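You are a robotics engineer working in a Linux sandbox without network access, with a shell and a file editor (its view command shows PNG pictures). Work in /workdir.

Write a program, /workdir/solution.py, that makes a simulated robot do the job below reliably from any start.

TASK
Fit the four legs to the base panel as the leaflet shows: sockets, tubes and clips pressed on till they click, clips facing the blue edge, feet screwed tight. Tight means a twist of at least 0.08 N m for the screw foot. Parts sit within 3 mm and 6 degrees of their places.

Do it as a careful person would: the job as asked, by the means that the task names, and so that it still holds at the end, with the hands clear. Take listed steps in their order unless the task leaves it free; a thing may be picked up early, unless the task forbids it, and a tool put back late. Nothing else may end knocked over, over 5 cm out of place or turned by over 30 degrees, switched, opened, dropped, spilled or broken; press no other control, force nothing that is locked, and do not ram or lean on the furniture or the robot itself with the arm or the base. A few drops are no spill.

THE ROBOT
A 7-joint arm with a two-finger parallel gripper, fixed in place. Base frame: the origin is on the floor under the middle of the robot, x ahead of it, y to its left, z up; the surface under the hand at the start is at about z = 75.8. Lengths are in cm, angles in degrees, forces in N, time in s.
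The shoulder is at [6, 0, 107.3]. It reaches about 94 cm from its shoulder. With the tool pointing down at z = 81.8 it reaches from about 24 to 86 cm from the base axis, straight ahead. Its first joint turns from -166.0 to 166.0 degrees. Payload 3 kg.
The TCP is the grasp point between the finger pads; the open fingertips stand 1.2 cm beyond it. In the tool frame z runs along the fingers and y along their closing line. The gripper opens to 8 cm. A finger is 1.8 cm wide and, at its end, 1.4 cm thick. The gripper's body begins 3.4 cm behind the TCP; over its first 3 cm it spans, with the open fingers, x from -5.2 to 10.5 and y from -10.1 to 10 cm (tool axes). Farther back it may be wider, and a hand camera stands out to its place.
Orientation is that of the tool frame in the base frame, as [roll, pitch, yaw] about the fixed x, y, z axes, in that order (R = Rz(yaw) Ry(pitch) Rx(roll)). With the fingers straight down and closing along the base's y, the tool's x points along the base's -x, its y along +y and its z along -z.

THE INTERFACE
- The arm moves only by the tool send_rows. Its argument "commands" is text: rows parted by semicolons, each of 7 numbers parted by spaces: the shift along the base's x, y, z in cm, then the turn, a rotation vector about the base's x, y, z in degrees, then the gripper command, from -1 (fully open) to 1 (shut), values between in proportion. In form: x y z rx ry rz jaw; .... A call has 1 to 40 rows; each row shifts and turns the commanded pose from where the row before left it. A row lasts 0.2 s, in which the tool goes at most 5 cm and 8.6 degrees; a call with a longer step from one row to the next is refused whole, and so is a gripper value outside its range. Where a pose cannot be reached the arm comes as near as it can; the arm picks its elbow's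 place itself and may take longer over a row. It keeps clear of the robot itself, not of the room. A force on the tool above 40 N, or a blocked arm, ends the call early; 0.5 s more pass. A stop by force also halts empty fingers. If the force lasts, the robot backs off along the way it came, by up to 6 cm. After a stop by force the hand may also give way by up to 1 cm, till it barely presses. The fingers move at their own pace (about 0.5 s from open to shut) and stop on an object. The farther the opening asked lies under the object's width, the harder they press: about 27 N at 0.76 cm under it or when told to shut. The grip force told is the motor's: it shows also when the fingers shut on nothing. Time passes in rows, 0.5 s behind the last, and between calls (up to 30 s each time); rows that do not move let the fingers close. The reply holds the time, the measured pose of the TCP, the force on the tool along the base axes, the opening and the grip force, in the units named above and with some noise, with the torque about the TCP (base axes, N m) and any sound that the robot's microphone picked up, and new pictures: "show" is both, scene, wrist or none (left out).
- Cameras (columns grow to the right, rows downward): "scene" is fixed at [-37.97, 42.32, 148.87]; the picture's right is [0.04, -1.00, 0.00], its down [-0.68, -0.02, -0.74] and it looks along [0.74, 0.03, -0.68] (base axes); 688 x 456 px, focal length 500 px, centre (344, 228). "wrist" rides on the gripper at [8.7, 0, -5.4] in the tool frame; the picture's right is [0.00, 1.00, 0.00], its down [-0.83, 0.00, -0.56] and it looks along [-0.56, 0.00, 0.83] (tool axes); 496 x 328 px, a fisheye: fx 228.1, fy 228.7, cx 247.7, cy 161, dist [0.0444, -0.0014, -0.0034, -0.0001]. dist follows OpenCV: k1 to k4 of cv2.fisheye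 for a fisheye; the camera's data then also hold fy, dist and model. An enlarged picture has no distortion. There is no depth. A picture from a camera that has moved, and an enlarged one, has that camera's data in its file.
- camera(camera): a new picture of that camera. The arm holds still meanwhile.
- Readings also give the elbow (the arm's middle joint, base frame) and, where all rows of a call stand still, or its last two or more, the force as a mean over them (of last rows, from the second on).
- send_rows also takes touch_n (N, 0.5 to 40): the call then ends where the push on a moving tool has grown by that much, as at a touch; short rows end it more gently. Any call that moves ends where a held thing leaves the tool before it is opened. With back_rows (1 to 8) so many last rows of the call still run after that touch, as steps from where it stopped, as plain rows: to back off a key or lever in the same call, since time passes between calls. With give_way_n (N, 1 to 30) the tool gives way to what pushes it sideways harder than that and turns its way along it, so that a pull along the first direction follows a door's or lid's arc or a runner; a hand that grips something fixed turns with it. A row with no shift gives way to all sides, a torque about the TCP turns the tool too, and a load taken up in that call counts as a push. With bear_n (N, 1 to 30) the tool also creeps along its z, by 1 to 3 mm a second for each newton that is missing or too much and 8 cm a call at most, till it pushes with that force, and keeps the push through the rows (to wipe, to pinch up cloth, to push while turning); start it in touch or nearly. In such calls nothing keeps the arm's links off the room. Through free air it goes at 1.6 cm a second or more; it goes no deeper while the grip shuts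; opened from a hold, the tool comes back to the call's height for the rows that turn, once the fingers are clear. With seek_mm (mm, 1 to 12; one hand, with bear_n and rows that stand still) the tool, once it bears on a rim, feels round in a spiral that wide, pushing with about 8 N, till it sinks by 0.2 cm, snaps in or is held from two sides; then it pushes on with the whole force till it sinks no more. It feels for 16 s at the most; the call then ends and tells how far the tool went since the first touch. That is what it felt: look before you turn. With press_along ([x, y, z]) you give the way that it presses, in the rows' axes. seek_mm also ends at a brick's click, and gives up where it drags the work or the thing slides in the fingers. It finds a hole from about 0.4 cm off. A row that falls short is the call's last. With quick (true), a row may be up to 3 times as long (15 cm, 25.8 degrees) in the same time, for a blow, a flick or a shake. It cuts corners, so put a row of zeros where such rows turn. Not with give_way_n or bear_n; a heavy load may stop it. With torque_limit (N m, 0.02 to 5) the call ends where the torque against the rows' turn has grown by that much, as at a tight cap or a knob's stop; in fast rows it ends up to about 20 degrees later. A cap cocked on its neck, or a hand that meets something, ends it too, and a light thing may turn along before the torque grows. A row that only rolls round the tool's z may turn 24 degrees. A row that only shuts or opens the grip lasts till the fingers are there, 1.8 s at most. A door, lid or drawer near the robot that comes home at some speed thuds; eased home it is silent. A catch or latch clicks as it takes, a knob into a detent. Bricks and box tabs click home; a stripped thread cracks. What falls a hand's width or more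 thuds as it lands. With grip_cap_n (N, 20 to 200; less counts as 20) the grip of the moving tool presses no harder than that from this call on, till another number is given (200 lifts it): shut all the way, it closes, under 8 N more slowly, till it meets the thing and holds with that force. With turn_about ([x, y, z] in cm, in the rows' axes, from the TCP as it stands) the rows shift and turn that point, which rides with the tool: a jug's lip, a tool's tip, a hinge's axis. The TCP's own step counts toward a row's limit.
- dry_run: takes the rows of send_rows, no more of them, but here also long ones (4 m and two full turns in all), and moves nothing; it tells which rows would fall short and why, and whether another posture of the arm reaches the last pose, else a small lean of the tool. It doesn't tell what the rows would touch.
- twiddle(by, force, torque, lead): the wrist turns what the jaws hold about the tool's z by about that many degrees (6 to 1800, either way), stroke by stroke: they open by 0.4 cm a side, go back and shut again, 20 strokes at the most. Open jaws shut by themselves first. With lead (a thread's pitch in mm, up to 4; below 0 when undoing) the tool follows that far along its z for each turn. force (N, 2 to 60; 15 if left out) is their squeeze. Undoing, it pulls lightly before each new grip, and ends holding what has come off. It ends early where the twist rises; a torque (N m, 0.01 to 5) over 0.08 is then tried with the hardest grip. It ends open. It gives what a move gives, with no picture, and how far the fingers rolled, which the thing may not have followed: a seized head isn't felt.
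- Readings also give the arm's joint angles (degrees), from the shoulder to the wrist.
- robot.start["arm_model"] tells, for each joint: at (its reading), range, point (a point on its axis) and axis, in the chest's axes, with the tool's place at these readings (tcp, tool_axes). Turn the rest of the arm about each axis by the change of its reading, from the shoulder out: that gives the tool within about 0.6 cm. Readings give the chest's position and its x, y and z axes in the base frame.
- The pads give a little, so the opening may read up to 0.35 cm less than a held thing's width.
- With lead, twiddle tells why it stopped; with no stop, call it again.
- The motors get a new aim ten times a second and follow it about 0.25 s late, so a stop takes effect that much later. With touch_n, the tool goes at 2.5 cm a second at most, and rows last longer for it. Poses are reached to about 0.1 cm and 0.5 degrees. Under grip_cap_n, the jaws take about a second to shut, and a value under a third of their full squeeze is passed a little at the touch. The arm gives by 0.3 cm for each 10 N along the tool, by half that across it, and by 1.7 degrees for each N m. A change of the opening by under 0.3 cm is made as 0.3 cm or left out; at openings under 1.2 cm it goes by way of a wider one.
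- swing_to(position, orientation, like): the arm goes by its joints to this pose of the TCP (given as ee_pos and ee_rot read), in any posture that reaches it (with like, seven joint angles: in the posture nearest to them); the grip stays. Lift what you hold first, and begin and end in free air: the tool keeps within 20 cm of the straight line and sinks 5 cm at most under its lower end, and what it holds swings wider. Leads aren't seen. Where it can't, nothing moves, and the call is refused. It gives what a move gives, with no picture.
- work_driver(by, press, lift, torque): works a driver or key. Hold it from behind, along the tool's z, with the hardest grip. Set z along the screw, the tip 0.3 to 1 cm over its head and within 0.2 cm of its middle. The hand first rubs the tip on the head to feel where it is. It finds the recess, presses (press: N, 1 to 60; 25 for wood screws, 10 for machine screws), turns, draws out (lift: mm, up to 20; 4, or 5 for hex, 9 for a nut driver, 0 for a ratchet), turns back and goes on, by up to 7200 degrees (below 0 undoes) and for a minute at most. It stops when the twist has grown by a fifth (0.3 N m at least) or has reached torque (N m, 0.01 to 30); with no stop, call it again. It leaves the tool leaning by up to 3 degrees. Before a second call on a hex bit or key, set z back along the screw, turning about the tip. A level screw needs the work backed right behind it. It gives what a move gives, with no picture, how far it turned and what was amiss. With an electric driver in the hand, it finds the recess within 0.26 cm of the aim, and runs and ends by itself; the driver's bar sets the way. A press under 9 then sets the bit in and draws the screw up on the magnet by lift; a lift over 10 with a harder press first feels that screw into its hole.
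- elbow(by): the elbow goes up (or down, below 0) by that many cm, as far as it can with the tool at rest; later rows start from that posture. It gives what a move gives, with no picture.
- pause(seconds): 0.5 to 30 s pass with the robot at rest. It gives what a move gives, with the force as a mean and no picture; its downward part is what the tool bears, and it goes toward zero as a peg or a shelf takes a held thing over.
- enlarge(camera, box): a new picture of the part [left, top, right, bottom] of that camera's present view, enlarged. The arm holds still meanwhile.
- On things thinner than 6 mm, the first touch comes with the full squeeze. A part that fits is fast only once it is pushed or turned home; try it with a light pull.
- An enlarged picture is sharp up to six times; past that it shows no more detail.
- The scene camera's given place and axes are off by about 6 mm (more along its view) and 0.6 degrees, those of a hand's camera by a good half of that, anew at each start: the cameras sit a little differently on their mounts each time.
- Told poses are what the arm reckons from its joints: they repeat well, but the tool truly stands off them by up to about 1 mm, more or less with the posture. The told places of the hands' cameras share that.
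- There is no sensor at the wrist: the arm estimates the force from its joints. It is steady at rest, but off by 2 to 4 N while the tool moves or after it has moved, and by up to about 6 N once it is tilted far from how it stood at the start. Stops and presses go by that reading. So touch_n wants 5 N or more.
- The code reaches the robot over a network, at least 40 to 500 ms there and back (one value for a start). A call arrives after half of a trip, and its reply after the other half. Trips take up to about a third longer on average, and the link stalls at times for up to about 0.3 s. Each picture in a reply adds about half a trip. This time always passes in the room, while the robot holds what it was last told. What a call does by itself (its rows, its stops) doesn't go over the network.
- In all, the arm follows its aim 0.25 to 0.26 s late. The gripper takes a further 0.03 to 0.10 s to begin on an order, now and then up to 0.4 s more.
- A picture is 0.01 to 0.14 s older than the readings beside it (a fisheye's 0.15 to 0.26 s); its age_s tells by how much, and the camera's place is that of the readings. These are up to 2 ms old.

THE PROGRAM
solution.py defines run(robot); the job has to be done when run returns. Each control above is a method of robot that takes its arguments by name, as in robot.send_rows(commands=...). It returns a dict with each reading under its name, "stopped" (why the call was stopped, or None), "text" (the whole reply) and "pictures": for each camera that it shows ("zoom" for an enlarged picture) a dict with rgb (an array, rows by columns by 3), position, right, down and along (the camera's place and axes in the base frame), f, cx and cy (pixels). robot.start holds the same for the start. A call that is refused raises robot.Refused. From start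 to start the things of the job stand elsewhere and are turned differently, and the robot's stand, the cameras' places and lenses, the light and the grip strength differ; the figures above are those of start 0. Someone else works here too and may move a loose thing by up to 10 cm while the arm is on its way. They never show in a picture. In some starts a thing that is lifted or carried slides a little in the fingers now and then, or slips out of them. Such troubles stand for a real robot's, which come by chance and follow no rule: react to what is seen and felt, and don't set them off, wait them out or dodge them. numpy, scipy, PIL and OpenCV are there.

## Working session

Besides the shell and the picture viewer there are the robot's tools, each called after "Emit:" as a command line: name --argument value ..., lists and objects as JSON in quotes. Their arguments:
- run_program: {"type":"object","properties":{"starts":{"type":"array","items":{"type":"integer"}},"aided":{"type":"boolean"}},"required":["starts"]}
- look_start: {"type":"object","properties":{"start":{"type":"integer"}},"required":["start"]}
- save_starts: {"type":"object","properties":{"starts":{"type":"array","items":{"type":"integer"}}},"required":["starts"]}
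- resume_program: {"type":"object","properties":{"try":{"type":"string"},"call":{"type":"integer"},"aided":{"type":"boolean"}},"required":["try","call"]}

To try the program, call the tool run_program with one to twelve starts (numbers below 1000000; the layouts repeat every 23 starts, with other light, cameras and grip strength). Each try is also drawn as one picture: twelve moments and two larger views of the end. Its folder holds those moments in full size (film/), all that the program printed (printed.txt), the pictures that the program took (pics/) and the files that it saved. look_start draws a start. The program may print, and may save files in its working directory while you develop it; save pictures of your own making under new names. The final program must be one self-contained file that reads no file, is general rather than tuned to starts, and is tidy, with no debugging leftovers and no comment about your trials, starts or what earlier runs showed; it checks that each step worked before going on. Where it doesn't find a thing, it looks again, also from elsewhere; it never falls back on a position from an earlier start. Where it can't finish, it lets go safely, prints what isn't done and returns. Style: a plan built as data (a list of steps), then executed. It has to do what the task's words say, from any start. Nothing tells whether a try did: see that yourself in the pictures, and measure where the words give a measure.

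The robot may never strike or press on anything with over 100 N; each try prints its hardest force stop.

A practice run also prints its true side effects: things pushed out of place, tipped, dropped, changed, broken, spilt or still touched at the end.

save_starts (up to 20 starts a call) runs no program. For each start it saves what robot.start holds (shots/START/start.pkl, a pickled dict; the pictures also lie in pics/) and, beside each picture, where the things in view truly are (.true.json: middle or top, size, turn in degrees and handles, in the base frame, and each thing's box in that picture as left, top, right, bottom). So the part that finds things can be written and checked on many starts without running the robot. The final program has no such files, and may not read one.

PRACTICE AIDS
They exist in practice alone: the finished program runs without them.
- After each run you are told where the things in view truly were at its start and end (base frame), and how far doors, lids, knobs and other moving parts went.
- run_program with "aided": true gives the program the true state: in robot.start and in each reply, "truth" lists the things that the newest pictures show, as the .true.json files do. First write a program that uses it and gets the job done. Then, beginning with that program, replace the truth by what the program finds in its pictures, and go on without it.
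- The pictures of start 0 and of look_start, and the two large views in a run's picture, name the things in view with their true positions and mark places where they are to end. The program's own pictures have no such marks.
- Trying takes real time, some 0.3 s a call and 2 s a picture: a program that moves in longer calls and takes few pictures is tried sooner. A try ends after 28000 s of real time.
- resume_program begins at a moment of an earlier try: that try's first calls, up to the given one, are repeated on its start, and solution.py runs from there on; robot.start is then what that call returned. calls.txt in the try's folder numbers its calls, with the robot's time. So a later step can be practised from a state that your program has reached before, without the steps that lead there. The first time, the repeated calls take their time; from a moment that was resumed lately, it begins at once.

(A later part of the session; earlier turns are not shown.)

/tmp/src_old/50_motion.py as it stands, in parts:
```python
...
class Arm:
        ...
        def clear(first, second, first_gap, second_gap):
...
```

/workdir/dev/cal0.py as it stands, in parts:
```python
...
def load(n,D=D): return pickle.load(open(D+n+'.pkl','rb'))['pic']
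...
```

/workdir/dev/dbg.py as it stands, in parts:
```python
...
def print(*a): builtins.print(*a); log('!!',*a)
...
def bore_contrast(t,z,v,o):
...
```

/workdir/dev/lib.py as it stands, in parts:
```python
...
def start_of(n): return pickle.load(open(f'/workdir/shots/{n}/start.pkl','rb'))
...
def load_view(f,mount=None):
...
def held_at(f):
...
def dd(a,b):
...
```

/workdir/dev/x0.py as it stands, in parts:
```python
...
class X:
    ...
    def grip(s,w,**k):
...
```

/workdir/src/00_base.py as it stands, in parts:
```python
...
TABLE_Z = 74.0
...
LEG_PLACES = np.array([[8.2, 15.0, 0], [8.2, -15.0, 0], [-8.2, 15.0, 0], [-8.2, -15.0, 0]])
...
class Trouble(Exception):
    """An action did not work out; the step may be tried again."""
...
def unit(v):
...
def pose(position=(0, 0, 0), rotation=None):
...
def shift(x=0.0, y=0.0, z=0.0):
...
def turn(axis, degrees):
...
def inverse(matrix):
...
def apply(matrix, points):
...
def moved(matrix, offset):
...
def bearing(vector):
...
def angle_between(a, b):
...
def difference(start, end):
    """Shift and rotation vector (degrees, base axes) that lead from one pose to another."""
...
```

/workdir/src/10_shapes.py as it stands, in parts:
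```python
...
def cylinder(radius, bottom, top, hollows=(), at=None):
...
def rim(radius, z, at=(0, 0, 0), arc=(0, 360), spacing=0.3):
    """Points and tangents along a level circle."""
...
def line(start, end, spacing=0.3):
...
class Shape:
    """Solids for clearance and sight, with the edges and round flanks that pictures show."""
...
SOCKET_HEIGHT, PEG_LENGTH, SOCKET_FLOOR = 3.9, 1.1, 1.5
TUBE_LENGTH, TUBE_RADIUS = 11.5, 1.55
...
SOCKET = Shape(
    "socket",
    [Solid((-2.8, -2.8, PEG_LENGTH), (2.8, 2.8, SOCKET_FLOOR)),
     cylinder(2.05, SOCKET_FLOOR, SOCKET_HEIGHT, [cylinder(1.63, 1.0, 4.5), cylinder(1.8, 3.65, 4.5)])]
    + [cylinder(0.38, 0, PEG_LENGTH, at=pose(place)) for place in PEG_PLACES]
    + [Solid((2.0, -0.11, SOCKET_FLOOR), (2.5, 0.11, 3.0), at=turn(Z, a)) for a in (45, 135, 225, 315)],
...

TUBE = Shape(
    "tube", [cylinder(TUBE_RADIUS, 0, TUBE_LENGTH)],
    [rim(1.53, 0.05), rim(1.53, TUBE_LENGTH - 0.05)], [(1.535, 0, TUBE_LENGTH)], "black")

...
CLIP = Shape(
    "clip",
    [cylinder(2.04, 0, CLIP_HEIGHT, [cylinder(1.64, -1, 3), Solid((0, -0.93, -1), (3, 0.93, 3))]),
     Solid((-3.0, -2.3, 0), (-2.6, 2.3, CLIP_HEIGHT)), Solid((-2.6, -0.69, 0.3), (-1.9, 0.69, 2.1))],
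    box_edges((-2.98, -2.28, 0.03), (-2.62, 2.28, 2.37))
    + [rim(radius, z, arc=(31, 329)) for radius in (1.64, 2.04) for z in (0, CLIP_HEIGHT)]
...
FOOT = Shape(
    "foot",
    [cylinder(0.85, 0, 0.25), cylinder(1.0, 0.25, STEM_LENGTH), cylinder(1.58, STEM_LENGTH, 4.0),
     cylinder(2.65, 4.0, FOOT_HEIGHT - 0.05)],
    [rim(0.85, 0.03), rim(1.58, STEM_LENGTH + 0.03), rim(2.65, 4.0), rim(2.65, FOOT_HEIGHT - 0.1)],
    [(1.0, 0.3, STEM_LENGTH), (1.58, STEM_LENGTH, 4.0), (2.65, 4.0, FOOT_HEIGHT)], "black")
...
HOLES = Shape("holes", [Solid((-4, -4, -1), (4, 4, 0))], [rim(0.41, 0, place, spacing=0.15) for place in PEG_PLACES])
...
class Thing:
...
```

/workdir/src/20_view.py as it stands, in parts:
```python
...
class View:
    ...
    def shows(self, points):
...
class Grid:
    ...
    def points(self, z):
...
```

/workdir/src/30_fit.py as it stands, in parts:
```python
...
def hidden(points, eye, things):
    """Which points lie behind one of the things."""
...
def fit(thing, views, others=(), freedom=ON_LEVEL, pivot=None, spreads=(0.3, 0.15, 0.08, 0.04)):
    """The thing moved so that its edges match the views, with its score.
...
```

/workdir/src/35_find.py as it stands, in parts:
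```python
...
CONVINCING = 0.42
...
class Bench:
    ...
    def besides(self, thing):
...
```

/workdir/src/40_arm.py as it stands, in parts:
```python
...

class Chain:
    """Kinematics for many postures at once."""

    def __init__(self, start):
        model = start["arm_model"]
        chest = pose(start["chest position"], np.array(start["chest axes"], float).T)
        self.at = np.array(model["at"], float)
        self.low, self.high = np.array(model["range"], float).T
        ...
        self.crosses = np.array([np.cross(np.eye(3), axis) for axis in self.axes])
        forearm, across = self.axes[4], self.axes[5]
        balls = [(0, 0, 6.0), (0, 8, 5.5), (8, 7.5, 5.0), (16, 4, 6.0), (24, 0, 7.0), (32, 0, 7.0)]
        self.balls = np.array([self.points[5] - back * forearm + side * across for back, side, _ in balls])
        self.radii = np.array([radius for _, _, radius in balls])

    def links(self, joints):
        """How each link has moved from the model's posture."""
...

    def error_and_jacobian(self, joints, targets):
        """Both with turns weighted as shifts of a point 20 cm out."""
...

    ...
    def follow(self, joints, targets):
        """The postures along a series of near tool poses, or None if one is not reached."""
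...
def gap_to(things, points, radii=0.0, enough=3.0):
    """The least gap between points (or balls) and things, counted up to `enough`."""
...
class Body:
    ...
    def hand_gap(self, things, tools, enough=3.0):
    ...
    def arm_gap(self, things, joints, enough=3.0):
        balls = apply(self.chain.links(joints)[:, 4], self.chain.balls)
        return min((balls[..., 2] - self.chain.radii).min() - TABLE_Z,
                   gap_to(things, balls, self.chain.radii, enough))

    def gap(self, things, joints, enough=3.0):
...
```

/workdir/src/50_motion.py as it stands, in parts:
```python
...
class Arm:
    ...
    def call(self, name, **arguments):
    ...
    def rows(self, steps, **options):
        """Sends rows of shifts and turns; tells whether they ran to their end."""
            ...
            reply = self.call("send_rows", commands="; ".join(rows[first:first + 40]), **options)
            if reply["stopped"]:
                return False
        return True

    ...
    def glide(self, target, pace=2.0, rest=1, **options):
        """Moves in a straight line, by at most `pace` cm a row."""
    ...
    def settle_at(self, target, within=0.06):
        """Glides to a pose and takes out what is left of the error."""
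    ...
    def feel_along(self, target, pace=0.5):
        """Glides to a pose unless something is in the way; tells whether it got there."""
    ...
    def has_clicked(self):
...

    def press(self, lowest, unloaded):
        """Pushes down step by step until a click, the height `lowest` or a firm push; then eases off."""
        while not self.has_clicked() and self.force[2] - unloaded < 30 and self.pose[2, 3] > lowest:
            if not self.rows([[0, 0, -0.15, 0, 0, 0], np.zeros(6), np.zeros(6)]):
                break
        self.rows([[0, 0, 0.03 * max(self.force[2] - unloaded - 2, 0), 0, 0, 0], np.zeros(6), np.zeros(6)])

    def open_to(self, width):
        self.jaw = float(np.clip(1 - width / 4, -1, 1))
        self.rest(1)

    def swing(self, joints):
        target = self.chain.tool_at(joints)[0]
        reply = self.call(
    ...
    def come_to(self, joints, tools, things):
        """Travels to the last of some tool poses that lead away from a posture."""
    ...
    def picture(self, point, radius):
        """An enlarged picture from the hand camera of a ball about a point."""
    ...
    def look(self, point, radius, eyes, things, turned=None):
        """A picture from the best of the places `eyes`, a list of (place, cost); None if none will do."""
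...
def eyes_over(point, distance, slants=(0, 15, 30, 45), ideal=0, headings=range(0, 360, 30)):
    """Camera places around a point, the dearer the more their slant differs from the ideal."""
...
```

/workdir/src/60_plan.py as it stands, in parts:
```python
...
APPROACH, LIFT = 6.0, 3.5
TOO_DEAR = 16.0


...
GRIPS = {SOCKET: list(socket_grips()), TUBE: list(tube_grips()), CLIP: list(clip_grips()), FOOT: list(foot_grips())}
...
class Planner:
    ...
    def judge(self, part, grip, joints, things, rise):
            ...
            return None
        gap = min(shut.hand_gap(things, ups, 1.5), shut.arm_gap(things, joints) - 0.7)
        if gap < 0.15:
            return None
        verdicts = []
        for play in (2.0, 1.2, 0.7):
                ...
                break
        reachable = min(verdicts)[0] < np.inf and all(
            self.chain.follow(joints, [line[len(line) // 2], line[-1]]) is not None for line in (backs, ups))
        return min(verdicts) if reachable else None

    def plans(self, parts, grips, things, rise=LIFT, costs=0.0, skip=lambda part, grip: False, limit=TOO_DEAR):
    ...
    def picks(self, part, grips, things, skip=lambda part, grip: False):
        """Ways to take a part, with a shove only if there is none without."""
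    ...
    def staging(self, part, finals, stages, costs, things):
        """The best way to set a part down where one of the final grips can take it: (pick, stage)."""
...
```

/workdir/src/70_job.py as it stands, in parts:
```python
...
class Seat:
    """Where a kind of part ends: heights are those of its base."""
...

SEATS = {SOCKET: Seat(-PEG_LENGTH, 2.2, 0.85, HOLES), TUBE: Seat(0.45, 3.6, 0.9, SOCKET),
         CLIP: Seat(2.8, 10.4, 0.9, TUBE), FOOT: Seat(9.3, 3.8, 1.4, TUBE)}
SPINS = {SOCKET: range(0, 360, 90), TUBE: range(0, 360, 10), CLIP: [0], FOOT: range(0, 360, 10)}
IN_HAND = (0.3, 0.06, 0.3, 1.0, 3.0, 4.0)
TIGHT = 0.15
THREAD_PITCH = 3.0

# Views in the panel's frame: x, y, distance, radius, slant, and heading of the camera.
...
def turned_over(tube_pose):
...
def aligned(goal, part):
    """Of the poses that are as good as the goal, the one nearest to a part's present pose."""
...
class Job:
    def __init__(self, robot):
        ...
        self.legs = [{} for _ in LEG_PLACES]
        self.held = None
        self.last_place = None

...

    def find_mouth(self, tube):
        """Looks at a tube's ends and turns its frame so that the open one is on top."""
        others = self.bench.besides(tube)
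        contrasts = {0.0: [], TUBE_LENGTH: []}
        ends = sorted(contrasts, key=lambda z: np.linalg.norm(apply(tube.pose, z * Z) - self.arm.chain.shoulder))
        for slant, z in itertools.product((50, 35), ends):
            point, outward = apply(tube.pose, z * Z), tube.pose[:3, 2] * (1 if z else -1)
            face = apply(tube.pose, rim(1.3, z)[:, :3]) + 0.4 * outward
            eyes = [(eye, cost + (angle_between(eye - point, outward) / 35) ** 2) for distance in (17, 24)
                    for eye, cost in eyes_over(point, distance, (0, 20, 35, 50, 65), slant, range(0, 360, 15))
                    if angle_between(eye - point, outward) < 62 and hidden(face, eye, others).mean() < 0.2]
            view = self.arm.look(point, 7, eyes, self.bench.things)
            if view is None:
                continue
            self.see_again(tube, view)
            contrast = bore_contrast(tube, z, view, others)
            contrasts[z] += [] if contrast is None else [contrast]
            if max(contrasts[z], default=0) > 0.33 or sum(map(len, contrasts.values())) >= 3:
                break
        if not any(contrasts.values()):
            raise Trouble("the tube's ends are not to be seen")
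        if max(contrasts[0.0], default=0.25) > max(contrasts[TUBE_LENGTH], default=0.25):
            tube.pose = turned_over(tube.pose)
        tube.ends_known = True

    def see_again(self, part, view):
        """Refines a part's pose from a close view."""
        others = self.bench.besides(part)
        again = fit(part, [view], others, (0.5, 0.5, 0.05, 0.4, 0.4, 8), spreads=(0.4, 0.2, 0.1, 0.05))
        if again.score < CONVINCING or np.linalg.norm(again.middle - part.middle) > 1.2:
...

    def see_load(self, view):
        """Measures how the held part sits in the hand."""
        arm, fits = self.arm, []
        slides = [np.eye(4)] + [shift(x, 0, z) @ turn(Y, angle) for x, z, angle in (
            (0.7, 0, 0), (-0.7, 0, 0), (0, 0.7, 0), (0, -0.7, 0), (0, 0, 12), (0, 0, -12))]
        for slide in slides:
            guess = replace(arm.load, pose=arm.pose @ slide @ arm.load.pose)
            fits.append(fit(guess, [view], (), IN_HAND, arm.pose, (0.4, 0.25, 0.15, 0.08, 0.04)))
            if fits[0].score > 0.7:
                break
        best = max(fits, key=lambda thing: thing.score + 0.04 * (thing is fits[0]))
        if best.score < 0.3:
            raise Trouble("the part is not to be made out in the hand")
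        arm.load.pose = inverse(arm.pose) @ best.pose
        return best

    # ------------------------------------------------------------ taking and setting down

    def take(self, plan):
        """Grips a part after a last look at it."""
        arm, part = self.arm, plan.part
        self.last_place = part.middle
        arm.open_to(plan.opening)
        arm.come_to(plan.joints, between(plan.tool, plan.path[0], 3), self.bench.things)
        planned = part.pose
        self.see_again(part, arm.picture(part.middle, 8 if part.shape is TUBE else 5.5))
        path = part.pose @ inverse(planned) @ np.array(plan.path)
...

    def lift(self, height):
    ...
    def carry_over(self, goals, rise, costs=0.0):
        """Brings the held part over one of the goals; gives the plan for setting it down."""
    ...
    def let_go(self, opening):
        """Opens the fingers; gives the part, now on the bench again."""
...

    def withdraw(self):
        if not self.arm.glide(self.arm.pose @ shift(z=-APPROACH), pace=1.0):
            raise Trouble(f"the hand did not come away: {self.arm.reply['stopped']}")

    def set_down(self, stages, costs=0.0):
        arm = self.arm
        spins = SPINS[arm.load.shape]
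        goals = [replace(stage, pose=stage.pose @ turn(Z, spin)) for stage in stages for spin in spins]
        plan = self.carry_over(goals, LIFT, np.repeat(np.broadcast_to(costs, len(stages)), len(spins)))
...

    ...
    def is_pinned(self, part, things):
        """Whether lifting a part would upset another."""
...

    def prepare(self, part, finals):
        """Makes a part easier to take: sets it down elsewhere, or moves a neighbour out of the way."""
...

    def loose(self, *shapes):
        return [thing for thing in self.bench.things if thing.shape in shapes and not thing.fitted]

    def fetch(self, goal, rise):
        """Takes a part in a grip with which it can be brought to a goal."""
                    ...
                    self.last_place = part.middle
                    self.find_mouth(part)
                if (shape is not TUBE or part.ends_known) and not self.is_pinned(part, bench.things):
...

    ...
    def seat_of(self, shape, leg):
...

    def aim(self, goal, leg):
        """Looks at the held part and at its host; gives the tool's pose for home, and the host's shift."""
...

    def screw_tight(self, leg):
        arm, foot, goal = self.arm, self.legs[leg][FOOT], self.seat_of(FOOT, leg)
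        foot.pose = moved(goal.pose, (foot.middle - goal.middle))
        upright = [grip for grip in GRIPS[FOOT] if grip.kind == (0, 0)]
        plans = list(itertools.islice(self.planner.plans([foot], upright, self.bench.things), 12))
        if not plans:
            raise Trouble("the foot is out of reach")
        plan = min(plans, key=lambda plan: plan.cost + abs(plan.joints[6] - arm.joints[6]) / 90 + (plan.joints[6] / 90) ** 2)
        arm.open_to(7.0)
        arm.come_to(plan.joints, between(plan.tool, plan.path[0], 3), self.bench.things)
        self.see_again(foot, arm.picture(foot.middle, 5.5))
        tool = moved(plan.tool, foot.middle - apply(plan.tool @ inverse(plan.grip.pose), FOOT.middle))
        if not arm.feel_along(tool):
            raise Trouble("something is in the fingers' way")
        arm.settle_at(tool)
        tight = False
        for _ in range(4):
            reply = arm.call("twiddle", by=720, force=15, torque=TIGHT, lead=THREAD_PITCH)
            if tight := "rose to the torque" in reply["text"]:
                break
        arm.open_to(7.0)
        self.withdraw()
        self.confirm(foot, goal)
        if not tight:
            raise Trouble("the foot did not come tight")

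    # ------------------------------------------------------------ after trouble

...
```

```bash
cd /workdir && grep -n -E 'leant|blocked|!!|stopped' runs/013_start11/log.txt | cut -c1-520 | head -20; sed -n '/== foot 0/,/== foot 1/p' runs/013_start1/log.txt | cut -c1-420
```

```text
216:    178 send_ 273.50 [63.12, 19.81, 87.78] [46.1, -85.0, 44.1] F [0.3, 6.5, -0.5] w 3.04  {'touch_n': 9} stopped in row 4: the force on the tool changed by as much as was asked
218:    180 send_ 275.80 [63.14, 19.81, 87.78] [46.9, -85.0, 43.2] F [-0.4, 6.7, -1.0] w 3.04  {'touch_n': 9} stopped in row 3: the force on the tool changed by as much as was asked
220:    182 send_ 278.10 [63.13, 19.83, 87.78] [46.6, -85.0, 43.5] F [0.0, 6.6, -1.7] w 3.04  {'touch_n': 9} stopped in row 3: the force on the tool changed by as much as was asked
222:    184 send_ 280.50 [63.17, 19.82, 87.78] [47.0, -85.0, 43.1] F [0.0, 6.6, -2.0] w 3.04  {'touch_n': 9} stopped in row 3: the force on the tool changed by as much as was asked
224:    186 send_ 282.90 [63.13, 19.85, 87.77] [45.5, -85.1, 44.1] F [0.5, 6.2, -1.6] w 3.04  {'touch_n': 9} stopped in row 3: the force on the tool changed by as much as was asked
318:    258 send_ 386.60 [46.72, 20.16, 83.87] [-12.6, -88.1, -37.4] F [3.0, -0.8, 3.8] w 3.04  {'touch_n': 9} stopped in row 6: the force on the tool changed by as much as was asked
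330:    270 send_ 403.20 [50.02, 16.1, 81.58] [0.3, -87.3, -50.3] F [2.2, -0.6, 4.5] w 5.13   the wrist leant on something, up to 11 N|stopped in row 8: the arm was blocked
331:!! press on the front left tube: the hand did not come away: stopped in row 8: the arm was blocked; the commanded pose is now the measured one
334:    272 send_ 406.30 [53.87, 11.91, 81.57] [6.5, -87.3, -56.1] F [1.8, 0.7, 3.5] w 6.14   the wrist leant on something, up to 31 N
335:    273 send_ 407.30 [53.9, 11.93, 81.54] [3.8, -87.3, -53.5] F [1.8, 0.5, 3.5] w 8.01   the wrist leant on something, up to 20 N
336:    274 swing 408.80 [51.27, 18.34, 86.8] [-165.2, -55.9, 145.0] F [1.6, -0.7, 1.1] w 8.01 dq 0.5  the wrist leant on something, up to 20 N
369:    300 send_ 453.10 [46.89, 20.13, 89.41] [70.9, -89.5, -120.9] F [-2.6, -2.6, 8.3] w 3.04   stopped in row 2: the force on the tool passed its limit at 42 N (the readings are from after the stop)
370:!! press on the front left tube: the arm was stopped: stopped in row 2: the force on the tool passed its limit at 42 N (the readings are from after the stop); the commanded pose is now the measured one
397:!! press on the front left tube: the tube is not where it was
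435:    348 send_ 532.20 [46.79, 19.81, 86.71] [4.4, -87.3, 55.5] F [0.5, 5.7, -1.5] w 3.04  {'touch_n': 9} stopped in row 8: the force on the tool changed by as much as was asked
437:    350 send_ 534.50 [46.77, 19.78, 86.7] [5.1, -87.4, 54.9] F [0.8, 5.7, -1.8] w 3.04  {'touch_n': 9} stopped in row 3: the force on the tool changed by as much as was asked
439:    352 send_ 536.80 [46.78, 19.78, 86.71] [-4.6, -87.2, 64.5] F [0.7, 5.5, -1.4] w 3.04  {'touch_n': 9} stopped in row 3: the force on the tool changed by as much as was asked
441:    354 send_ 539.10 [46.8, 19.79, 86.71] [-4.4, -87.2, 64.3] F [0.3, 5.5, -1.3] w 3.04  {'touch_n': 9} stopped in row 3: the force on the tool changed by as much as was asked
443:    356 send_ 541.40 [46.72, 19.79, 86.71] [5.7, -87.3, 54.3] F [0.8, 5.8, -1.2] w 3.04  {'touch_n': 9} stopped in row 3: the force on the tool changed by as much as was asked
450:    361 send_ 547.60 [46.76, 19.82, 86.67] [4.3, -86.2, 55.7] F [0.3, 4.5, -0.7] w 3.04  {'touch_n': 9} stopped in row 9: the force on the tool changed by as much as was asked
== foot 0 T 641.07
take foot [ 55.25 -50.09  76.56] (0, 0) cost 0.01 open 7.30 path 2
    418 send_ 708.50 [41.22, -20.37, 84.26] [-179.8, -50.9, 90.3] F [0.5, 0.8, -1.1] w 7.28   
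    419 swing 711.00 [47.75, -35.66, 87.44] [155.2, -7.8, 172.1] F [1.3, 2.4, -2.0] w 7.28 dq 1.2  
    420 swing 713.50 [55.28, -50.02, 84.62] [-180.0, -0.1, -110.5] F [1.5, 1.6, 2.3] w 7.28 dq 1.1  
    421 send_ 714.80 [55.24, -50.16, 84.73] [-180.0, 0.0, -110.5] F [1.7, 1.8, 1.7] w 7.28   
    422 picture [ 55.2 -50.1  76.6] 5.50
see_again 422 [ 0.02 -0.07 -0.05] score 0.80 TRUE-est [0.04 0.15 0.09] yaw 114.0 tilt 0
    423 send_ 716.40 [55.24, -50.16, 84.74] [-180.0, 0.0, -110.5] F [1.7, 1.9, 1.8] w 7.28   
    424 send_ 717.70 [55.34, -50.13, 84.56] [-180.0, 0.0, -110.4] F [1.2, 1.1, 2.1] w 7.28   
    425 send_ 719.00 [55.21, -50.04, 84.7] [-180.0, 0.0, -110.5] F [0.7, 1.3, 1.3] w 7.28   
    426 send_ 722.60 [55.25, -50.22, 78.53] [-179.8, -0.4, -110.4] F [0.2, 2.0, 1.5] w 7.28  {'touch_n': 9} 
    427 send_ 723.90 [55.22, -50.12, 78.66] [179.9, 0.0, -110.4] F [0.2, 1.5, 0.6] w 7.28   
    428 send_ 725.50 [55.22, -50.12, 78.66] [179.9, 0.0, -110.4] F [0.2, 1.2, 0.5] w 5.28   
took w 5.28
    429 send_ 727.40 [55.23, -50.1, 82.14] [179.9, 0.0, -110.4] F [2.2, 2.0, -2.2] w 5.28   
    430 swing 730.50 [67.25, -16.18, 93.91] [-180.0, 0.0, -85.3] F [0.8, 2.1, -1.6] w 5.28 dq 1.1  
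    431 swing 732.20 [58.14, 14.95, 93.38] [-179.9, 0.1, -60.1] F [0.6, 0.8, 2.3] w 5.28 dq 1.7  
    432 send_ 734.20 [58.33, 14.98, 93.58] [-179.9, 0.0, -60.1] F [-0.3, 1.8, 1.3] w 5.28   
    433 send_ 735.50 [58.17, 14.94, 93.39] [-179.9, 0.1, -60.1] F [0.6, 2.5, 1.5] w 5.28   
    434 picture [58.2 14.9 90.1] 5.50
see_load 434 score 0.69 tcp moved [ 0.01 -0.01 -0.09] [ 0.2  1.4 -0. ] TRUE-est [-0.11  0.2  -0.05] yaw 164.0 tilt 0
aim offset [ 0.15 -0.02]
    435 send_ 737.30 [58.36, 14.85, 92.79] [179.5, 1.2, -60.1] F [-0.1, 2.3, 1.7] w 5.28   
    436 send_ 738.60 [58.34, 14.94, 92.8] [179.5, 1.2, -60.1] F [0.3, 2.1, 1.4] w 5.28   
    437 send_ 741.30 [58.35, 14.93, 90.65] [179.9, 1.5, -60.1] F [-1.1, -0.7, 4.4] w 5.28  {'touch_n': 9} 
    438 send_ 742.30 [58.44, 14.94, 90.56] [179.9, 1.5, -60.1] F [-0.2, 0.5, 2.4] w 7.28   
    439 send_ 744.60 [58.46, 14.77, 96.59] [179.9, 1.6, -60.1] F [1.5, 0.5, -1.6] w 7.28   
== screw 0
    440 send_ 745.60 [58.46, 14.78, 96.58] [179.9, 1.6, -60.1] F [1.4, 0.5, -1.6] w 6.99   
    441 swing 747.50 [58.44, 14.9, 96.75] [-179.9, 0.2, -100.1] F [0.3, -0.6, 0.3] w 6.99 dq 0.4  
    442 send_ 748.80 [58.31, 14.96, 96.77] [179.9, -0.2, -100.0] F [-0.1, -0.6, 0.0] w 6.99   
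    443 picture [58.4 14.9 88.6] 5.50
see_again 443 [-0.03 -0.02 -0.06] score 0.79 TRUE-est [-0.03  0.19  0.05] yaw 164.0 tilt 0
    444 send_ 752.80 [58.28, 14.95, 90.68] [179.9, -0.2, -100.0] F [-1.6, 2.2, 2.1] w 6.99  {'touch_n': 9} 
    445 send_ 754.30 [58.27, 14.93, 90.6] [-179.9, 0.2, -100.0] F [-1.5, 2.3, 2.1] w 6.99   
    446 send_ 755.60 [58.37, 14.94, 90.74] [-179.9, 0.2, -100.0] F [-1.9, 2.1, 0.5] w 6.99   
    447 send_ 756.80 [58.37, 14.89, 90.64] [179.9, -0.2, -100.1] F [-1.3, 1.9, 0.6] w 6.99   
    448 twidd 806.60 [58.32, 14.84, 90.11] [179.9, -0.3, -100.6] F [0.8, 1.1, 2.3] w 6.70  {'by': 720, 'force': 15, 'torque': 0.15, 'lead': 3.0} fingers rolled: 720.0|strokes: 6
    449 twidd 841.80 [58.31, 14.89, 89.79] [-179.8, -0.2, -102.4] F [1.2, -0.6, 0.5] w 6.70  {'by': 720, 'force': 15, 'torque': 0.15, 'lead': 3.0} fingers rolled: 354.0|strokes: 5|stopped: the twist at the wrist rose to the torque asked for
    450 send_ 842.60 [58.31, 14.89, 89.79] [-179.8, -0.2, -102.4] F [1.1, -0.5, 0.5] w 7.02   
    451 send_ 844.90 [58.3, 14.85, 95.76] [-179.8, -0.2, -102.4] F [-1.3, 0.7, 0.8] w 7.02   
    452 picture [58.2 14.9 87.5] 5.50
confirm 452 score 0.79 off [ 0.12 -0.04  0.02] [ 0.   0.3 -0. ] TRUE-goal [0.08 0.06 0.17] yaw 167.0 tilt 0
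== foot 1 T 750.24
```

```bash
cd /workdir && python - <<'E'
import re
def sub(f,a,b,n=1):
    s=open(f).read(); assert s.count(a)>=1,(f,a); open(f,'w').write(s.replace(a,b,n))
sub('src/10_shapes.py','''TUBE = Shape(
    "tube", [cylinder(TUBE_RADIUS, 0, TUBE_LENGTH)],
    [rim(1.53, 0.05), rim(1.53, TUBE_LENGTH - 0.05)], [(1.535, 0, TUBE_LENGTH)], "black")''',
'''# The tube's threaded mouth is on top.
TUBE = Shape(
    "tube",
    [cylinder(TUBE_RADIUS, 0, TUBE_LENGTH, [cylinder(1.07, 8, 12), cylinder(1.23, TUBE_LENGTH - 0.16, 12)])],
    [rim(1.53, 0.05), rim(1.545, TUBE_LENGTH - 0.04), rim(1.07, TUBE_LENGTH - 0.16), rim(1.23, TUBE_LENGTH)],
    [(1.535, 0, TUBE_LENGTH)], "black")''')
sub('src/40_arm.py','''        forearm, across = self.axes[4], self.axes[5]
        balls = [(0, 0, 6.0), (0, 8, 5.5), (8, 7.5, 5.0), (16, 4, 6.0), (24, 0, 7.0), (32, 0, 7.0)]
        self.balls = np.array([self.points[5] - back * forearm + side * across for back, side, _ in balls])
        self.radii = np.array([radius for _, _, radius in balls])
''','''        wrist, forearm, across = self.points[5], self.axes[4], self.axes[5]
        outward = unit(np.cross(np.cross(self.axes[6], self.points[6] - wrist), self.axes[6]))
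        self.centres = np.array([wrist - back * forearm + side * across + out * outward
                                 for _, back, side, out, _ in ARM_BALLS])
''')
sub('src/40_arm.py','''class Chain:
''','''# Balls round the forearm and the wrist: link, place (back, aside and out from the wrist's middle), radius.
ARM_BALLS = np.array([(4, 0, 0, 0, 6.5), (4, 0, 8, 0, 5.5), (4, 8, 7.5, 0, 5.0), (4, 16, 4, 0, 6.0),
                      (4, 24, 0, 0, 7.0), (4, 32, 0, 0, 7.0), (5, 0, 0, 4.4, 5.8)])


class Chain:
''')
sub('src/40_arm.py','''    def error_and_jacobian(''','''    def balls_at(self, joints):
        return apply(self.links(joints)[:, ARM_BALLS[:, 0].astype(int)], self.centres[:, None])[:, :, 0]

    def error_and_jacobian(''')
sub('src/40_arm.py','''        balls = apply(self.chain.links(joints)[:, 4], self.chain.balls)
        return min((balls[..., 2] - self.chain.radii).min() - TABLE_Z,
                   gap_to(things, balls, self.chain.radii, enough))
''','''        balls, radii = self.chain.balls_at(joints), ARM_BALLS[:, 4]
        return min((balls[..., 2] - radii).min() - TABLE_Z, gap_to(things, balls, radii, enough))
''')
sub('src/60_plan.py','''        gap = min(shut.hand_gap(things, ups, 1.5), shut.arm_gap(things, joints) - 0.7)
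        if gap < 0.15:
            return None
''','''        gap = min(shut.hand_gap(things, ups, 1.5), shut.arm_gap(things, joints) - ARM_MARGIN)
        if gap < 0.15:
            return None
''')
sub('src/60_plan.py','''        reachable = min(verdicts)[0] < np.inf and all(
            self.chain.follow(joints, [line[len(line) // 2], line[-1]]) is not None for line in (backs, ups))
        return min(verdicts) if reachable else None
''','''        for line in (backs, ups) if min(verdicts)[0] < np.inf else ():
            postures = self.chain.follow(joints, [line[len(line) // 2], line[-1]])
            if postures is None or shut.arm_gap(things, postures) < ARM_MARGIN:
                return None
        return min(verdicts) if min(verdicts)[0] < np.inf else None
''')
sub('src/60_plan.py','TOO_DEAR = 16.0\n','ARM_MARGIN = 0.8\nTOO_DEAR = 16.0\n')
E
cat > dev/t_held.py <<'E'
exec(open('/workdir/dev/lib.py').read())
for f in sorted(glob.glob('/workdir/runs/013_start*/v*.pkl')):
    d=pickle.load(open(f,'rb'))
    if d['load'] and d['load'][0] in sys.argv[1:]:
        v=load_view(f); h=held_at(f); out=[]
        for pr in ((0.3,0.06,0.3,1,3,4),(0.3,0.08,0.3,0.8,1.2,1.5)):
            r=fit(h,[v],(),pr,v.tool,(0.4,0.25,0.15,0.08,0.04)); out.append('%s %.2f'%(dd(v.tool,r.pose@inverse(h.pose)@v.tool).round(1),r.score))
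        print(f[-17:],h.shape.name,*out, bore_contrast(r,TUBE_LENGTH,v,[]) if h.shape is TUBE else '')
E
python dev/t_held.py tube foot socket clip; python - <<'E'
exec(open('/workdir/dev/lib.py').read())
c=Chain(start_of(0)); print(c.points,c.centres,c.balls_at(np.array([c.at,c.at])).shape)
E
```

```text
_start1/v0061.pkl socket [ 0.   0.  -0.   0.1 -0.7 -0.9] 0.74 [ 0.   0.  -0.   0.2 -0.6 -0.5] 0.74 
_start1/v0105.pkl socket [-0.1 -0.   0.1  0.7  0.1 -0.2] 0.78 [-0.1 -0.   0.1  0.6  0.1 -0.2] 0.78 
_start1/v0144.pkl socket [-0.  -0.1 -0.   0.4 -0.1  0. ] 0.76 [-0.  -0.1 -0.   0.3 -0.1 -0. ] 0.77 
_start1/v0178.pkl socket [-0.2 -0.   0.   0.1 -0.2  0.2] 0.76 [-0.2 -0.   0.   0.1 -0.1  0.1] 0.76 
_start1/v0209.pkl tube [-0.  -0.   0.   0.  -0.3 -0.5] 0.67 [-0.  -0.   0.   0.  -0.3 -0.5] 0.68 0.9896125793457031
_start1/v0248.pkl tube [ 0.1 -0.  -0.1 -0.  -0.5 -0.5] 0.72 [ 0.1 -0.  -0.1 -0.  -0.4 -0.5] 0.73 1.5663840770721436
_start1/v0283.pkl tube [-0.  -0.   0.   0.  -0.3 -0.1] 0.66 [-0.  -0.   0.   0.  -0.2 -0. ] 0.66 1.047364592552185
_start1/v0310.pkl tube [-0.1 -0.   0.1  0.1  0.9  0.1] 0.81 [-0.  -0.   0.   0.   0.7  0.1] 0.80 None
_start1/v0329.pkl tube [-0.   0.  -0.  -0.  -0.6  0.6] 0.71 [ 0.   0.  -0.   0.  -0.4  0.5] 0.71 1.6942249536514282
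_start1/v0357.pkl clip [-0.  -0.   0.  -0.2 -1.2  0.1] 0.83 [-0.  -0.   0.  -0.2 -0.9  0.2] 0.83 
_start1/v0384.pkl clip [-0.  -0.   0.1  0.  -0.3  0.2] 0.67 [-0.  -0.   0.1 -0.  -0.3  0.1] 0.67 
_start1/v0403.pkl clip [ 0.  -0.  -0.  -0.2 -0.9  0. ] 0.79 [ 0.  -0.  -0.  -0.2 -0.7  0. ] 0.79 
_start1/v0434.pkl foot [-0.  -0.  -0.1  0.2  0.9 -0. ] 0.68 [-0.1 -0.  -0.   0.2 -0.  -0. ] 0.69 
_start1/v0467.pkl foot [ 0.1 -0.  -0.   0.1  1.  -0. ] 0.61 [ 0.1 -0.  -0.   0.   0.7 -0. ] 0.61 
_start1/v0500.pkl foot [-0.1 -0.   0.  -0.2 -1.1  0.1] 0.72 [-0.  -0.  -0.  -0.3 -0.3 -0. ] 0.71 
_start1/v0532.pkl foot [ 0.  -0.  -0.   0.2  0.3  0.7] 0.65 [-0.  -0.   0.   0.1 -0.4  0.1] 0.66 
start11/v0059.pkl socket [ 0.  -0.   0.1  0.  -0.4  0.4] 0.67 [ 0.  -0.   0.1 -0.  -0.3  0.3] 0.67 
start11/v0087.pkl socket [ 0.  -0.  -0.  -0.1  0.2  0.6] 0.68 [ 0.  -0.  -0.  -0.2  0.1  0.4] 0.68 
start11/v0115.pkl socket [ 0.1 -0.  -0.   0.5 -0.3  0.1] 0.67 [ 0.1 -0.  -0.   0.4 -0.3  0.1] 0.67 
start11/v0144.pkl socket [-0.  -0.  -0.  -0.1  0.1 -0.4] 0.63 [-0.  -0.  -0.  -0.1  0.1 -0.2] 0.63 
start11/v0174.pkl tube [ 0.1 -0.   0.1  0.   0.6  0.5] 0.61 [ 0.1 -0.   0.1  0.   0.6  0.5] 0.60 0.9742758274078369
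start11/v0189.pkl tube [-0.2  0.1  0.3 -0.   3.4 -3.2] 0.62 [-0.1 -0.   0.1  0.   0.5 -1.5] 0.49 0.988959789276123
start11/v0219.pkl tube [ 0.1 -0.   0.  -0.  -0.1 -0.6] 0.58 [ 0.1 -0.   0.  -0.  -0.  -0.2] 0.58 1.030184268951416
start11/v0254.pkl tube [-0.1 -0.  -0.1 -0.  -0.8  0.4] 0.60 [-0.1 -0.1 -0.1 -0.  -0.5  0.5] 0.61 1.3547327518463135
start11/v0305.pkl tube [-0.4  0.1 -0.1  0.   3.4 -3.5] 0.42 [-0.3  0.  -0.3  0.   0.5 -0.3] 0.31 0.7276808023452759
start11/v0345.pkl tube [ 0.1  0.  -0.2  0.  -4.4  0.3] 0.55 [ 0.   0.1 -0.1  0.  -2.6 -0.3] 0.49 0.8229465484619141
start11/v0359.pkl tube [-0.1 -0.   0.1 -0.  -1.8  0.2] 0.56 [-0.1 -0.   0.1 -0.  -1.4  0.2] 0.55 0.815146803855896
start11/v0372.pkl tube [-0.1 -0.   0.  -0.  -0.6  0. ] 0.56 [-0.  -0.   0.  -0.  -0.4 -0. ] 0.56 0.8250709772109985
[[  5.99   0.01 107.29]
 [  5.99   0.01 107.29]
 [  5.89  -0.09 138.89]
 [ 11.53   5.93 138.93]
 [ 35.33  31.32 120.72]
 [ 35.33  31.32 120.72]
 [ 41.34  37.74 110.02]] [[ 35.33  31.32 120.72]
 [ 29.49  36.79 120.72]
 [ 25.65  31.96 125.83]
 [ 24.    25.08 130.95]
 [ 22.71  17.85 136.06]
 [ 18.5   13.36 141.18]
 [ 38.34  34.53 120.72]] (2, 7, 3)
```

```bash
cd /workdir && python - <<'E'
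import re
def sub(f,a,b,n=1):
    s=open(f).read(); assert s.count(a)>=1,(f,a); open(f,'w').write(s.replace(a,b,n))
def between(f,a,b,new):
    s=open(f).read(); i=s.index(a); j=s.index(b,i); open(f,'w').write(s[:i]+new+s[j:])
J='src/70_job.py'; M='src/50_motion.py'
sub(J,'''SEATS = {SOCKET: Seat(-PEG_LENGTH, 2.2, 0.85, HOLES), TUBE: Seat(0.45, 3.6, 0.9, SOCKET),
         CLIP: Seat(2.8, 10.4, 0.9, TUBE), FOOT: Seat(9.3, 3.8, 1.4, TUBE)}''',
'''SEATS = {SOCKET: Seat(-1.05, 2.2, 0.8, HOLES), TUBE: Seat(0.55, 3.5, 0.85, SOCKET),
         CLIP: Seat(2.9, 10.3, 0.85, TUBE), FOOT: Seat(9.3, 3.8, 1.4, TUBE)}''')
sub(J,'IN_HAND = (0.3, 0.06, 0.3, 1.0, 3.0, 4.0)\n','FIRMLY_HELD, LOOSELY_HELD = (0.3, 0.08, 0.3, 0.8, 1.2, 1.5), (0.5, 0.1, 0.5, 1.5, 5.0, 5.0)\n')
sub(J,'        self.held = None\n','')
between(J,'    def find_mouth(','    def see_again(','''    def find_mouth(self, tube):
        """Looks at a tube's ends and turns its frame so that the open one is on top."""
        others = self.bench.besides(tube)
        contrasts, used = {0.0: [], TUBE_LENGTH: []}, []
        ends = sorted(contrasts, key=lambda z: np.linalg.norm(apply(tube.pose, z * Z) - self.arm.chain.shoulder))
        self.last_place = tube.middle
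        for slant, z in itertools.product((50, 35), ends):
            point, outward = apply(tube.pose, z * Z), tube.pose[:3, 2] * (1 if z else -1)
            face = apply(tube.pose, rim(1.3, z)[:, :3]) + 0.4 * outward
            eyes = [(eye, cost + (angle_between(eye - point, outward) / 35) ** 2) for distance in (17, 24)
                    for eye, cost in eyes_over(point, distance, (0, 20, 35, 50, 65), slant, range(0, 360, 15))
                    if angle_between(eye - point, outward) < 62 and hidden(face, eye, others).mean() < 0.2
                    and all(angle_between(eye - point, earlier - point) > 15 for earlier in used)]
            view = self.arm.look(point, 7, eyes, self.bench.things)
            if view is None:
                continue
            used.append(view.eye)
            self.see_again(tube, view)
            contrast = bore_contrast(tube, z, view, others)
            contrasts[z] += [] if contrast is None else [contrast]
            if max(contrasts[z], default=0) > BORE_CONTRAST + 0.08 or sum(map(len, contrasts.values())) >= 3:
                break
        if not any(contrasts.values()):
            raise Trouble("the tube's ends are not to be seen")
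        if max(contrasts[0.0], default=BORE_CONTRAST) > max(contrasts[TUBE_LENGTH], default=BORE_CONTRAST):
            tube.pose = turned_over(tube.pose)
        tube.ends_known = True

''')
sub(J,'TIGHT = 0.15\n','BORE_CONTRAST = 0.27\nTIGHT = 0.15\n')
between(J,'    def see_load(','    # ------------------------------------------------------------ taking','''    def see_load(self, view):
        """Measures how the held part sits in the hand, where it may have slid."""
        arm = self.arm

        def fitted(slide, freedom):
            guess = replace(arm.load, pose=arm.pose @ slide @ arm.load.pose)
            return fit(guess, [view], (), freedom, arm.pose, (0.4, 0.25, 0.15, 0.08, 0.04))

        best = fitted(np.eye(4), FIRMLY_HELD)
        slides = [(0, 0, 0)] + [slide for size in (1, -1, 2, -2) if best.score < 0.72
                                for slide in size * np.diag([0.6, 0.6, 10])]
        slid = max((fitted(shift(x, 0, z) @ turn(Y, angle), LOOSELY_HELD) for x, z, angle in slides),
                   key=lambda thing: thing.score)
        best = slid if slid.score > best.score + 0.05 else best
        if best.score < 0.3:
            raise Trouble("the part is not to be made out in the hand")
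        arm.load.pose = inverse(arm.pose) @ best.pose
        return best

''')
between(J,'    def withdraw(','    def set_down(','''    def withdraw(self):
        """Takes the open hand back along its axis, or upward if that way is barred."""
        arm, start = self.arm, self.arm.pose
        if not arm.glide(start @ shift(z=-APPROACH), pace=1.0):
            arm.glide(start, pace=1.0)
            self.lift(2 * APPROACH)

''')
between(J,'    def prepare(','    def loose(','''    def move(self, pick, stage):
        self.take(pick)
        self.lift(LIFT)
        self.set_down([stage])

    def way_aside(self, part, point):
        """How to move a part well away from a point: (pick, stage), or None."""
        stages, costs = self.stages(part, spare_panel=True)
        near = np.array([np.linalg.norm(stage.middle - point) < 16 for stage in stages])
        return self.planner.staging(part, GRIPS[part.shape], stages, costs + 20 * near, self.bench.things)

    def prepare(self, part, finals):
        """Makes a part easier to take: sets it down elsewhere, or moves a neighbour out of the way."""
        things = self.bench.things
        way = not self.is_pinned(part, things) and self.planner.staging(part, finals, *self.stages(part), things)
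        for other in sorted(self.loose(*SEATS), key=lambda other: np.linalg.norm(other.middle - part.middle))[1:4]:
            rest = self.bench.besides(other)
            if not way and np.linalg.norm(other.middle - part.middle) < 18 and not self.is_pinned(part, rest) and next(
                    self.planner.picks(part, GRIPS[part.shape], rest), None):
                way = self.way_aside(other, part.middle)
        if way:
            self.move(*way)
        return bool(way)

''')
sub(J,'''                    self.last_place = part.middle
                    self.find_mouth(part)''','''                    self.find_mouth(part)''')
between(J,'    def aim(','    def screw_tight(','''    def aim(self, goal, host):
        """Looks at the held part and at its host; gives the tool's pose for home."""
        arm, target = self.arm, goal.pose
        middle = apply(arm.pose, arm.load.middle)
        view = arm.picture(middle if goal.shape is TUBE else middle - 1.2 * Z, FRAMING[goal.shape])
        held = self.see_load(view)
        if goal.shape is TUBE and (bore_contrast(held, TUBE_LENGTH, view, []) or 1) < BORE_CONTRAST:
            arm.load.ends_known = False
            raise Trouble("the tube's mouth is not on top")
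        mouth = apply(host.pose, host.shape.middle + host.shape.bounds.half[2] * Z)
        if view.shows(mouth):
            seen = fit(host, [view], [held], (0.12, 0.12, 0.02, 0.2, 0.2, 0.3), pose(mouth), (0.2, 0.1, 0.05))
            if seen.score > 0.3:
                target = moved(target, (apply(seen.pose @ inverse(host.pose), mouth) - mouth) * [1, 1, 0])
        return aligned(target, held) @ inverse(arm.load.pose)

    def insert(self, goal, host):
        """Lowers the held part into its seat and, but for a foot, presses it till it clicks."""
        arm, seat = self.arm, SEATS[goal.shape]
        for count in range(3):
            home = self.aim(goal, host)
            arm.settle_at(moved(home, (seat.rise - 0.6) * Z))
            arm.sounds.clear()
            unloaded = arm.force[2]
            arm.feel_along(moved(home, (seat.entered - 0.4) * Z), 0.3)
            if count and arm.pose[2, 3] - home[2, 3] > seat.entered:
                arm.seek()
                arm.feel_along(moved(arm.pose, (home[2, 3] + seat.entered - 0.4 - arm.pose[2, 3]) * Z), 0.3)
            if arm.pose[2, 3] - home[2, 3] < seat.entered and (
                    goal.shape is FOOT or arm.press(home[2, 3] - 0.7, unloaded)):
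                return
            self.lift(home[2, 3] + seat.rise - arm.pose[2, 3])
        raise Trouble(f"the {goal.shape.name} does not go home")

    def confirm(self, part):
        """Gives a seated part as it is seen, if need be from elsewhere; None if it is not there."""
        view = self.arm.picture(part.middle, FRAMING[part.shape])
        for turned in (0, 120, 240):
            if turned:
                eyes = eyes_over(part.middle, 22, (15, 30, 45), 30, bearing(view.eye - part.middle) + np.arange(60, 181, 30))
                view = self.arm.look(part.middle, FRAMING[part.shape], eyes, self.bench.things) or view
            seen = fit(part, [view], self.bench.besides(part), (0.2, 0.2, 0.1, 1.5, 1.5, 8))
            turned_by = np.linalg.norm(difference(part.pose, seen.pose if part.shape is CLIP else aligned(seen.pose, part))[1])
            if seen.score > CONVINCING and np.linalg.norm(seen.middle - part.middle) < 0.45 and turned_by < 4.5:
                return seen
        return None

    def give_up(self, part, leg):
        """Counts a part as loose again."""
        part.fitted = False
        del self.legs[leg][part.shape]
        raise Trouble(f"the {part.shape.name} is not in its seat")

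    def fit_part(self, shape, leg):
        goal, seat, parts = self.seat_of(shape, leg), SEATS[shape], self.legs[leg]
        if shape not in parts:
            self.fetch(goal, seat.rise)
            plan = self.carry_over([replace(goal, pose=goal.pose @ turn(Z, spin)) for spin in SPINS[shape]], seat.rise)
            self.insert(goal, parts.get(seat.host) or Thing(HOLES, self.bench.panel.pose @ pose(LEG_PLACES[leg])))
            part = parts[shape] = self.let_go(plan.opening)
            part.pose, part.fitted = aligned(goal.pose, part), True
            if shape is FOOT:
                part.pose = moved(part.pose, THREAD_LENGTH * Z)
            self.withdraw()
        if not self.confirm(parts[shape]):
            self.give_up(parts[shape], leg)

''')
between(J,'    def screw_tight(','    # ------------------------------------------------------------ after trouble','''    def screw_tight(self, leg):
        if FOOT not in self.legs[leg]:
            self.fit_part(FOOT, leg)
        arm, foot, goal = self.arm, self.legs[leg][FOOT], self.seat_of(FOOT, leg)
        upright = [grip for grip in GRIPS[FOOT] if grip.kind == (0, 0)]
        plans = list(itertools.islice(self.planner.plans([foot], upright, self.bench.things), 12))
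        if not plans:
            raise Trouble("the foot is out of reach")
        plan = min(plans, key=lambda plan: plan.cost + abs(plan.joints[6] - arm.joints[6]) / 90 + (plan.joints[6] / 90) ** 2)
        arm.open_to(7.0)
        arm.come_to(plan.joints, between(plan.tool, plan.path[0], 3), self.bench.things)
        seen = self.confirm(foot) or self.give_up(foot, leg)
        tool = moved(plan.tool, seen.middle - foot.middle)
        arm.come_to(plan.joints, between(tool, tool @ shift(z=-APPROACH), 3), self.bench.things)
        if not arm.feel_along(tool):
            raise Trouble("something is in the fingers' way")
        arm.settle_at(tool)
        tight = any("rose to the torque" in arm.call("twiddle", by=720, force=15, torque=TIGHT, lead=THREAD_PITCH)["text"]
                    for _ in range(4))
        foot.pose = aligned(goal.pose, foot)
        arm.open_to(7.0)
        self.withdraw()
        if not (self.confirm(foot) and tight):
            raise Trouble("the foot did not come down tight")

''')
sub(J,'THREAD_PITCH = 3.0\n','THREAD_PITCH, THREAD_LENGTH = 3.0, 0.9   # mm; cm\n')
sub(J,'FIRMLY_HELD, L','FRAMING = {SOCKET: 5.5, TUBE: 8.0, CLIP: 5.5, FOOT: 5.5}\nFIRMLY_HELD, L')
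sub(J,'arm.picture(part.middle, 8 if part.shape is TUBE else 5.5))','arm.picture(part.middle, FRAMING[part.shape]))')
between(M,'    def press(','    def open_to(','''    def press(self, lowest, unloaded):
        """Pushes down step by step, at most to the height `lowest`; eases off and tells whether it clicked."""
        while not self.has_clicked() and self.force[2] - unloaded < 30 and self.pose[2, 3] > lowest:
            if not self.rows([[0, 0, -0.15, 0, 0, 0], np.zeros(6), np.zeros(6)]):
                break
        self.rows([[0, 0, 0.03 * max(self.force[2] - unloaded - 2, 0), 0, 0, 0], np.zeros(6), np.zeros(6)])
        return self.has_clicked()

    def seek(self):
        """Feels round for the opening under a part that bears on a rim."""
        self.rows([np.zeros(6)] * 2, bear_n=8, seek_mm=4, press_along=[0, 0, -1])

''')
sub(M,'''            if reply["stopped"]:
                return False
''','''            if reply["stopped"] or "leant" in reply["text"]:
                return False
''')
E
sed -n '/def screw_tight/,/after trouble/p' src/70_job.py | head -5
```

```text
    def screw_tight(self, leg):
        if FOOT not in self.legs[leg]:
            self.fit_part(FOOT, leg)
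        arm, foot, goal = self.arm, self.legs[leg][FOOT], self.seat_of(FOOT, leg)
        upright = [grip for grip in GRIPS[FOOT] if grip.kind == (0, 0)]
```

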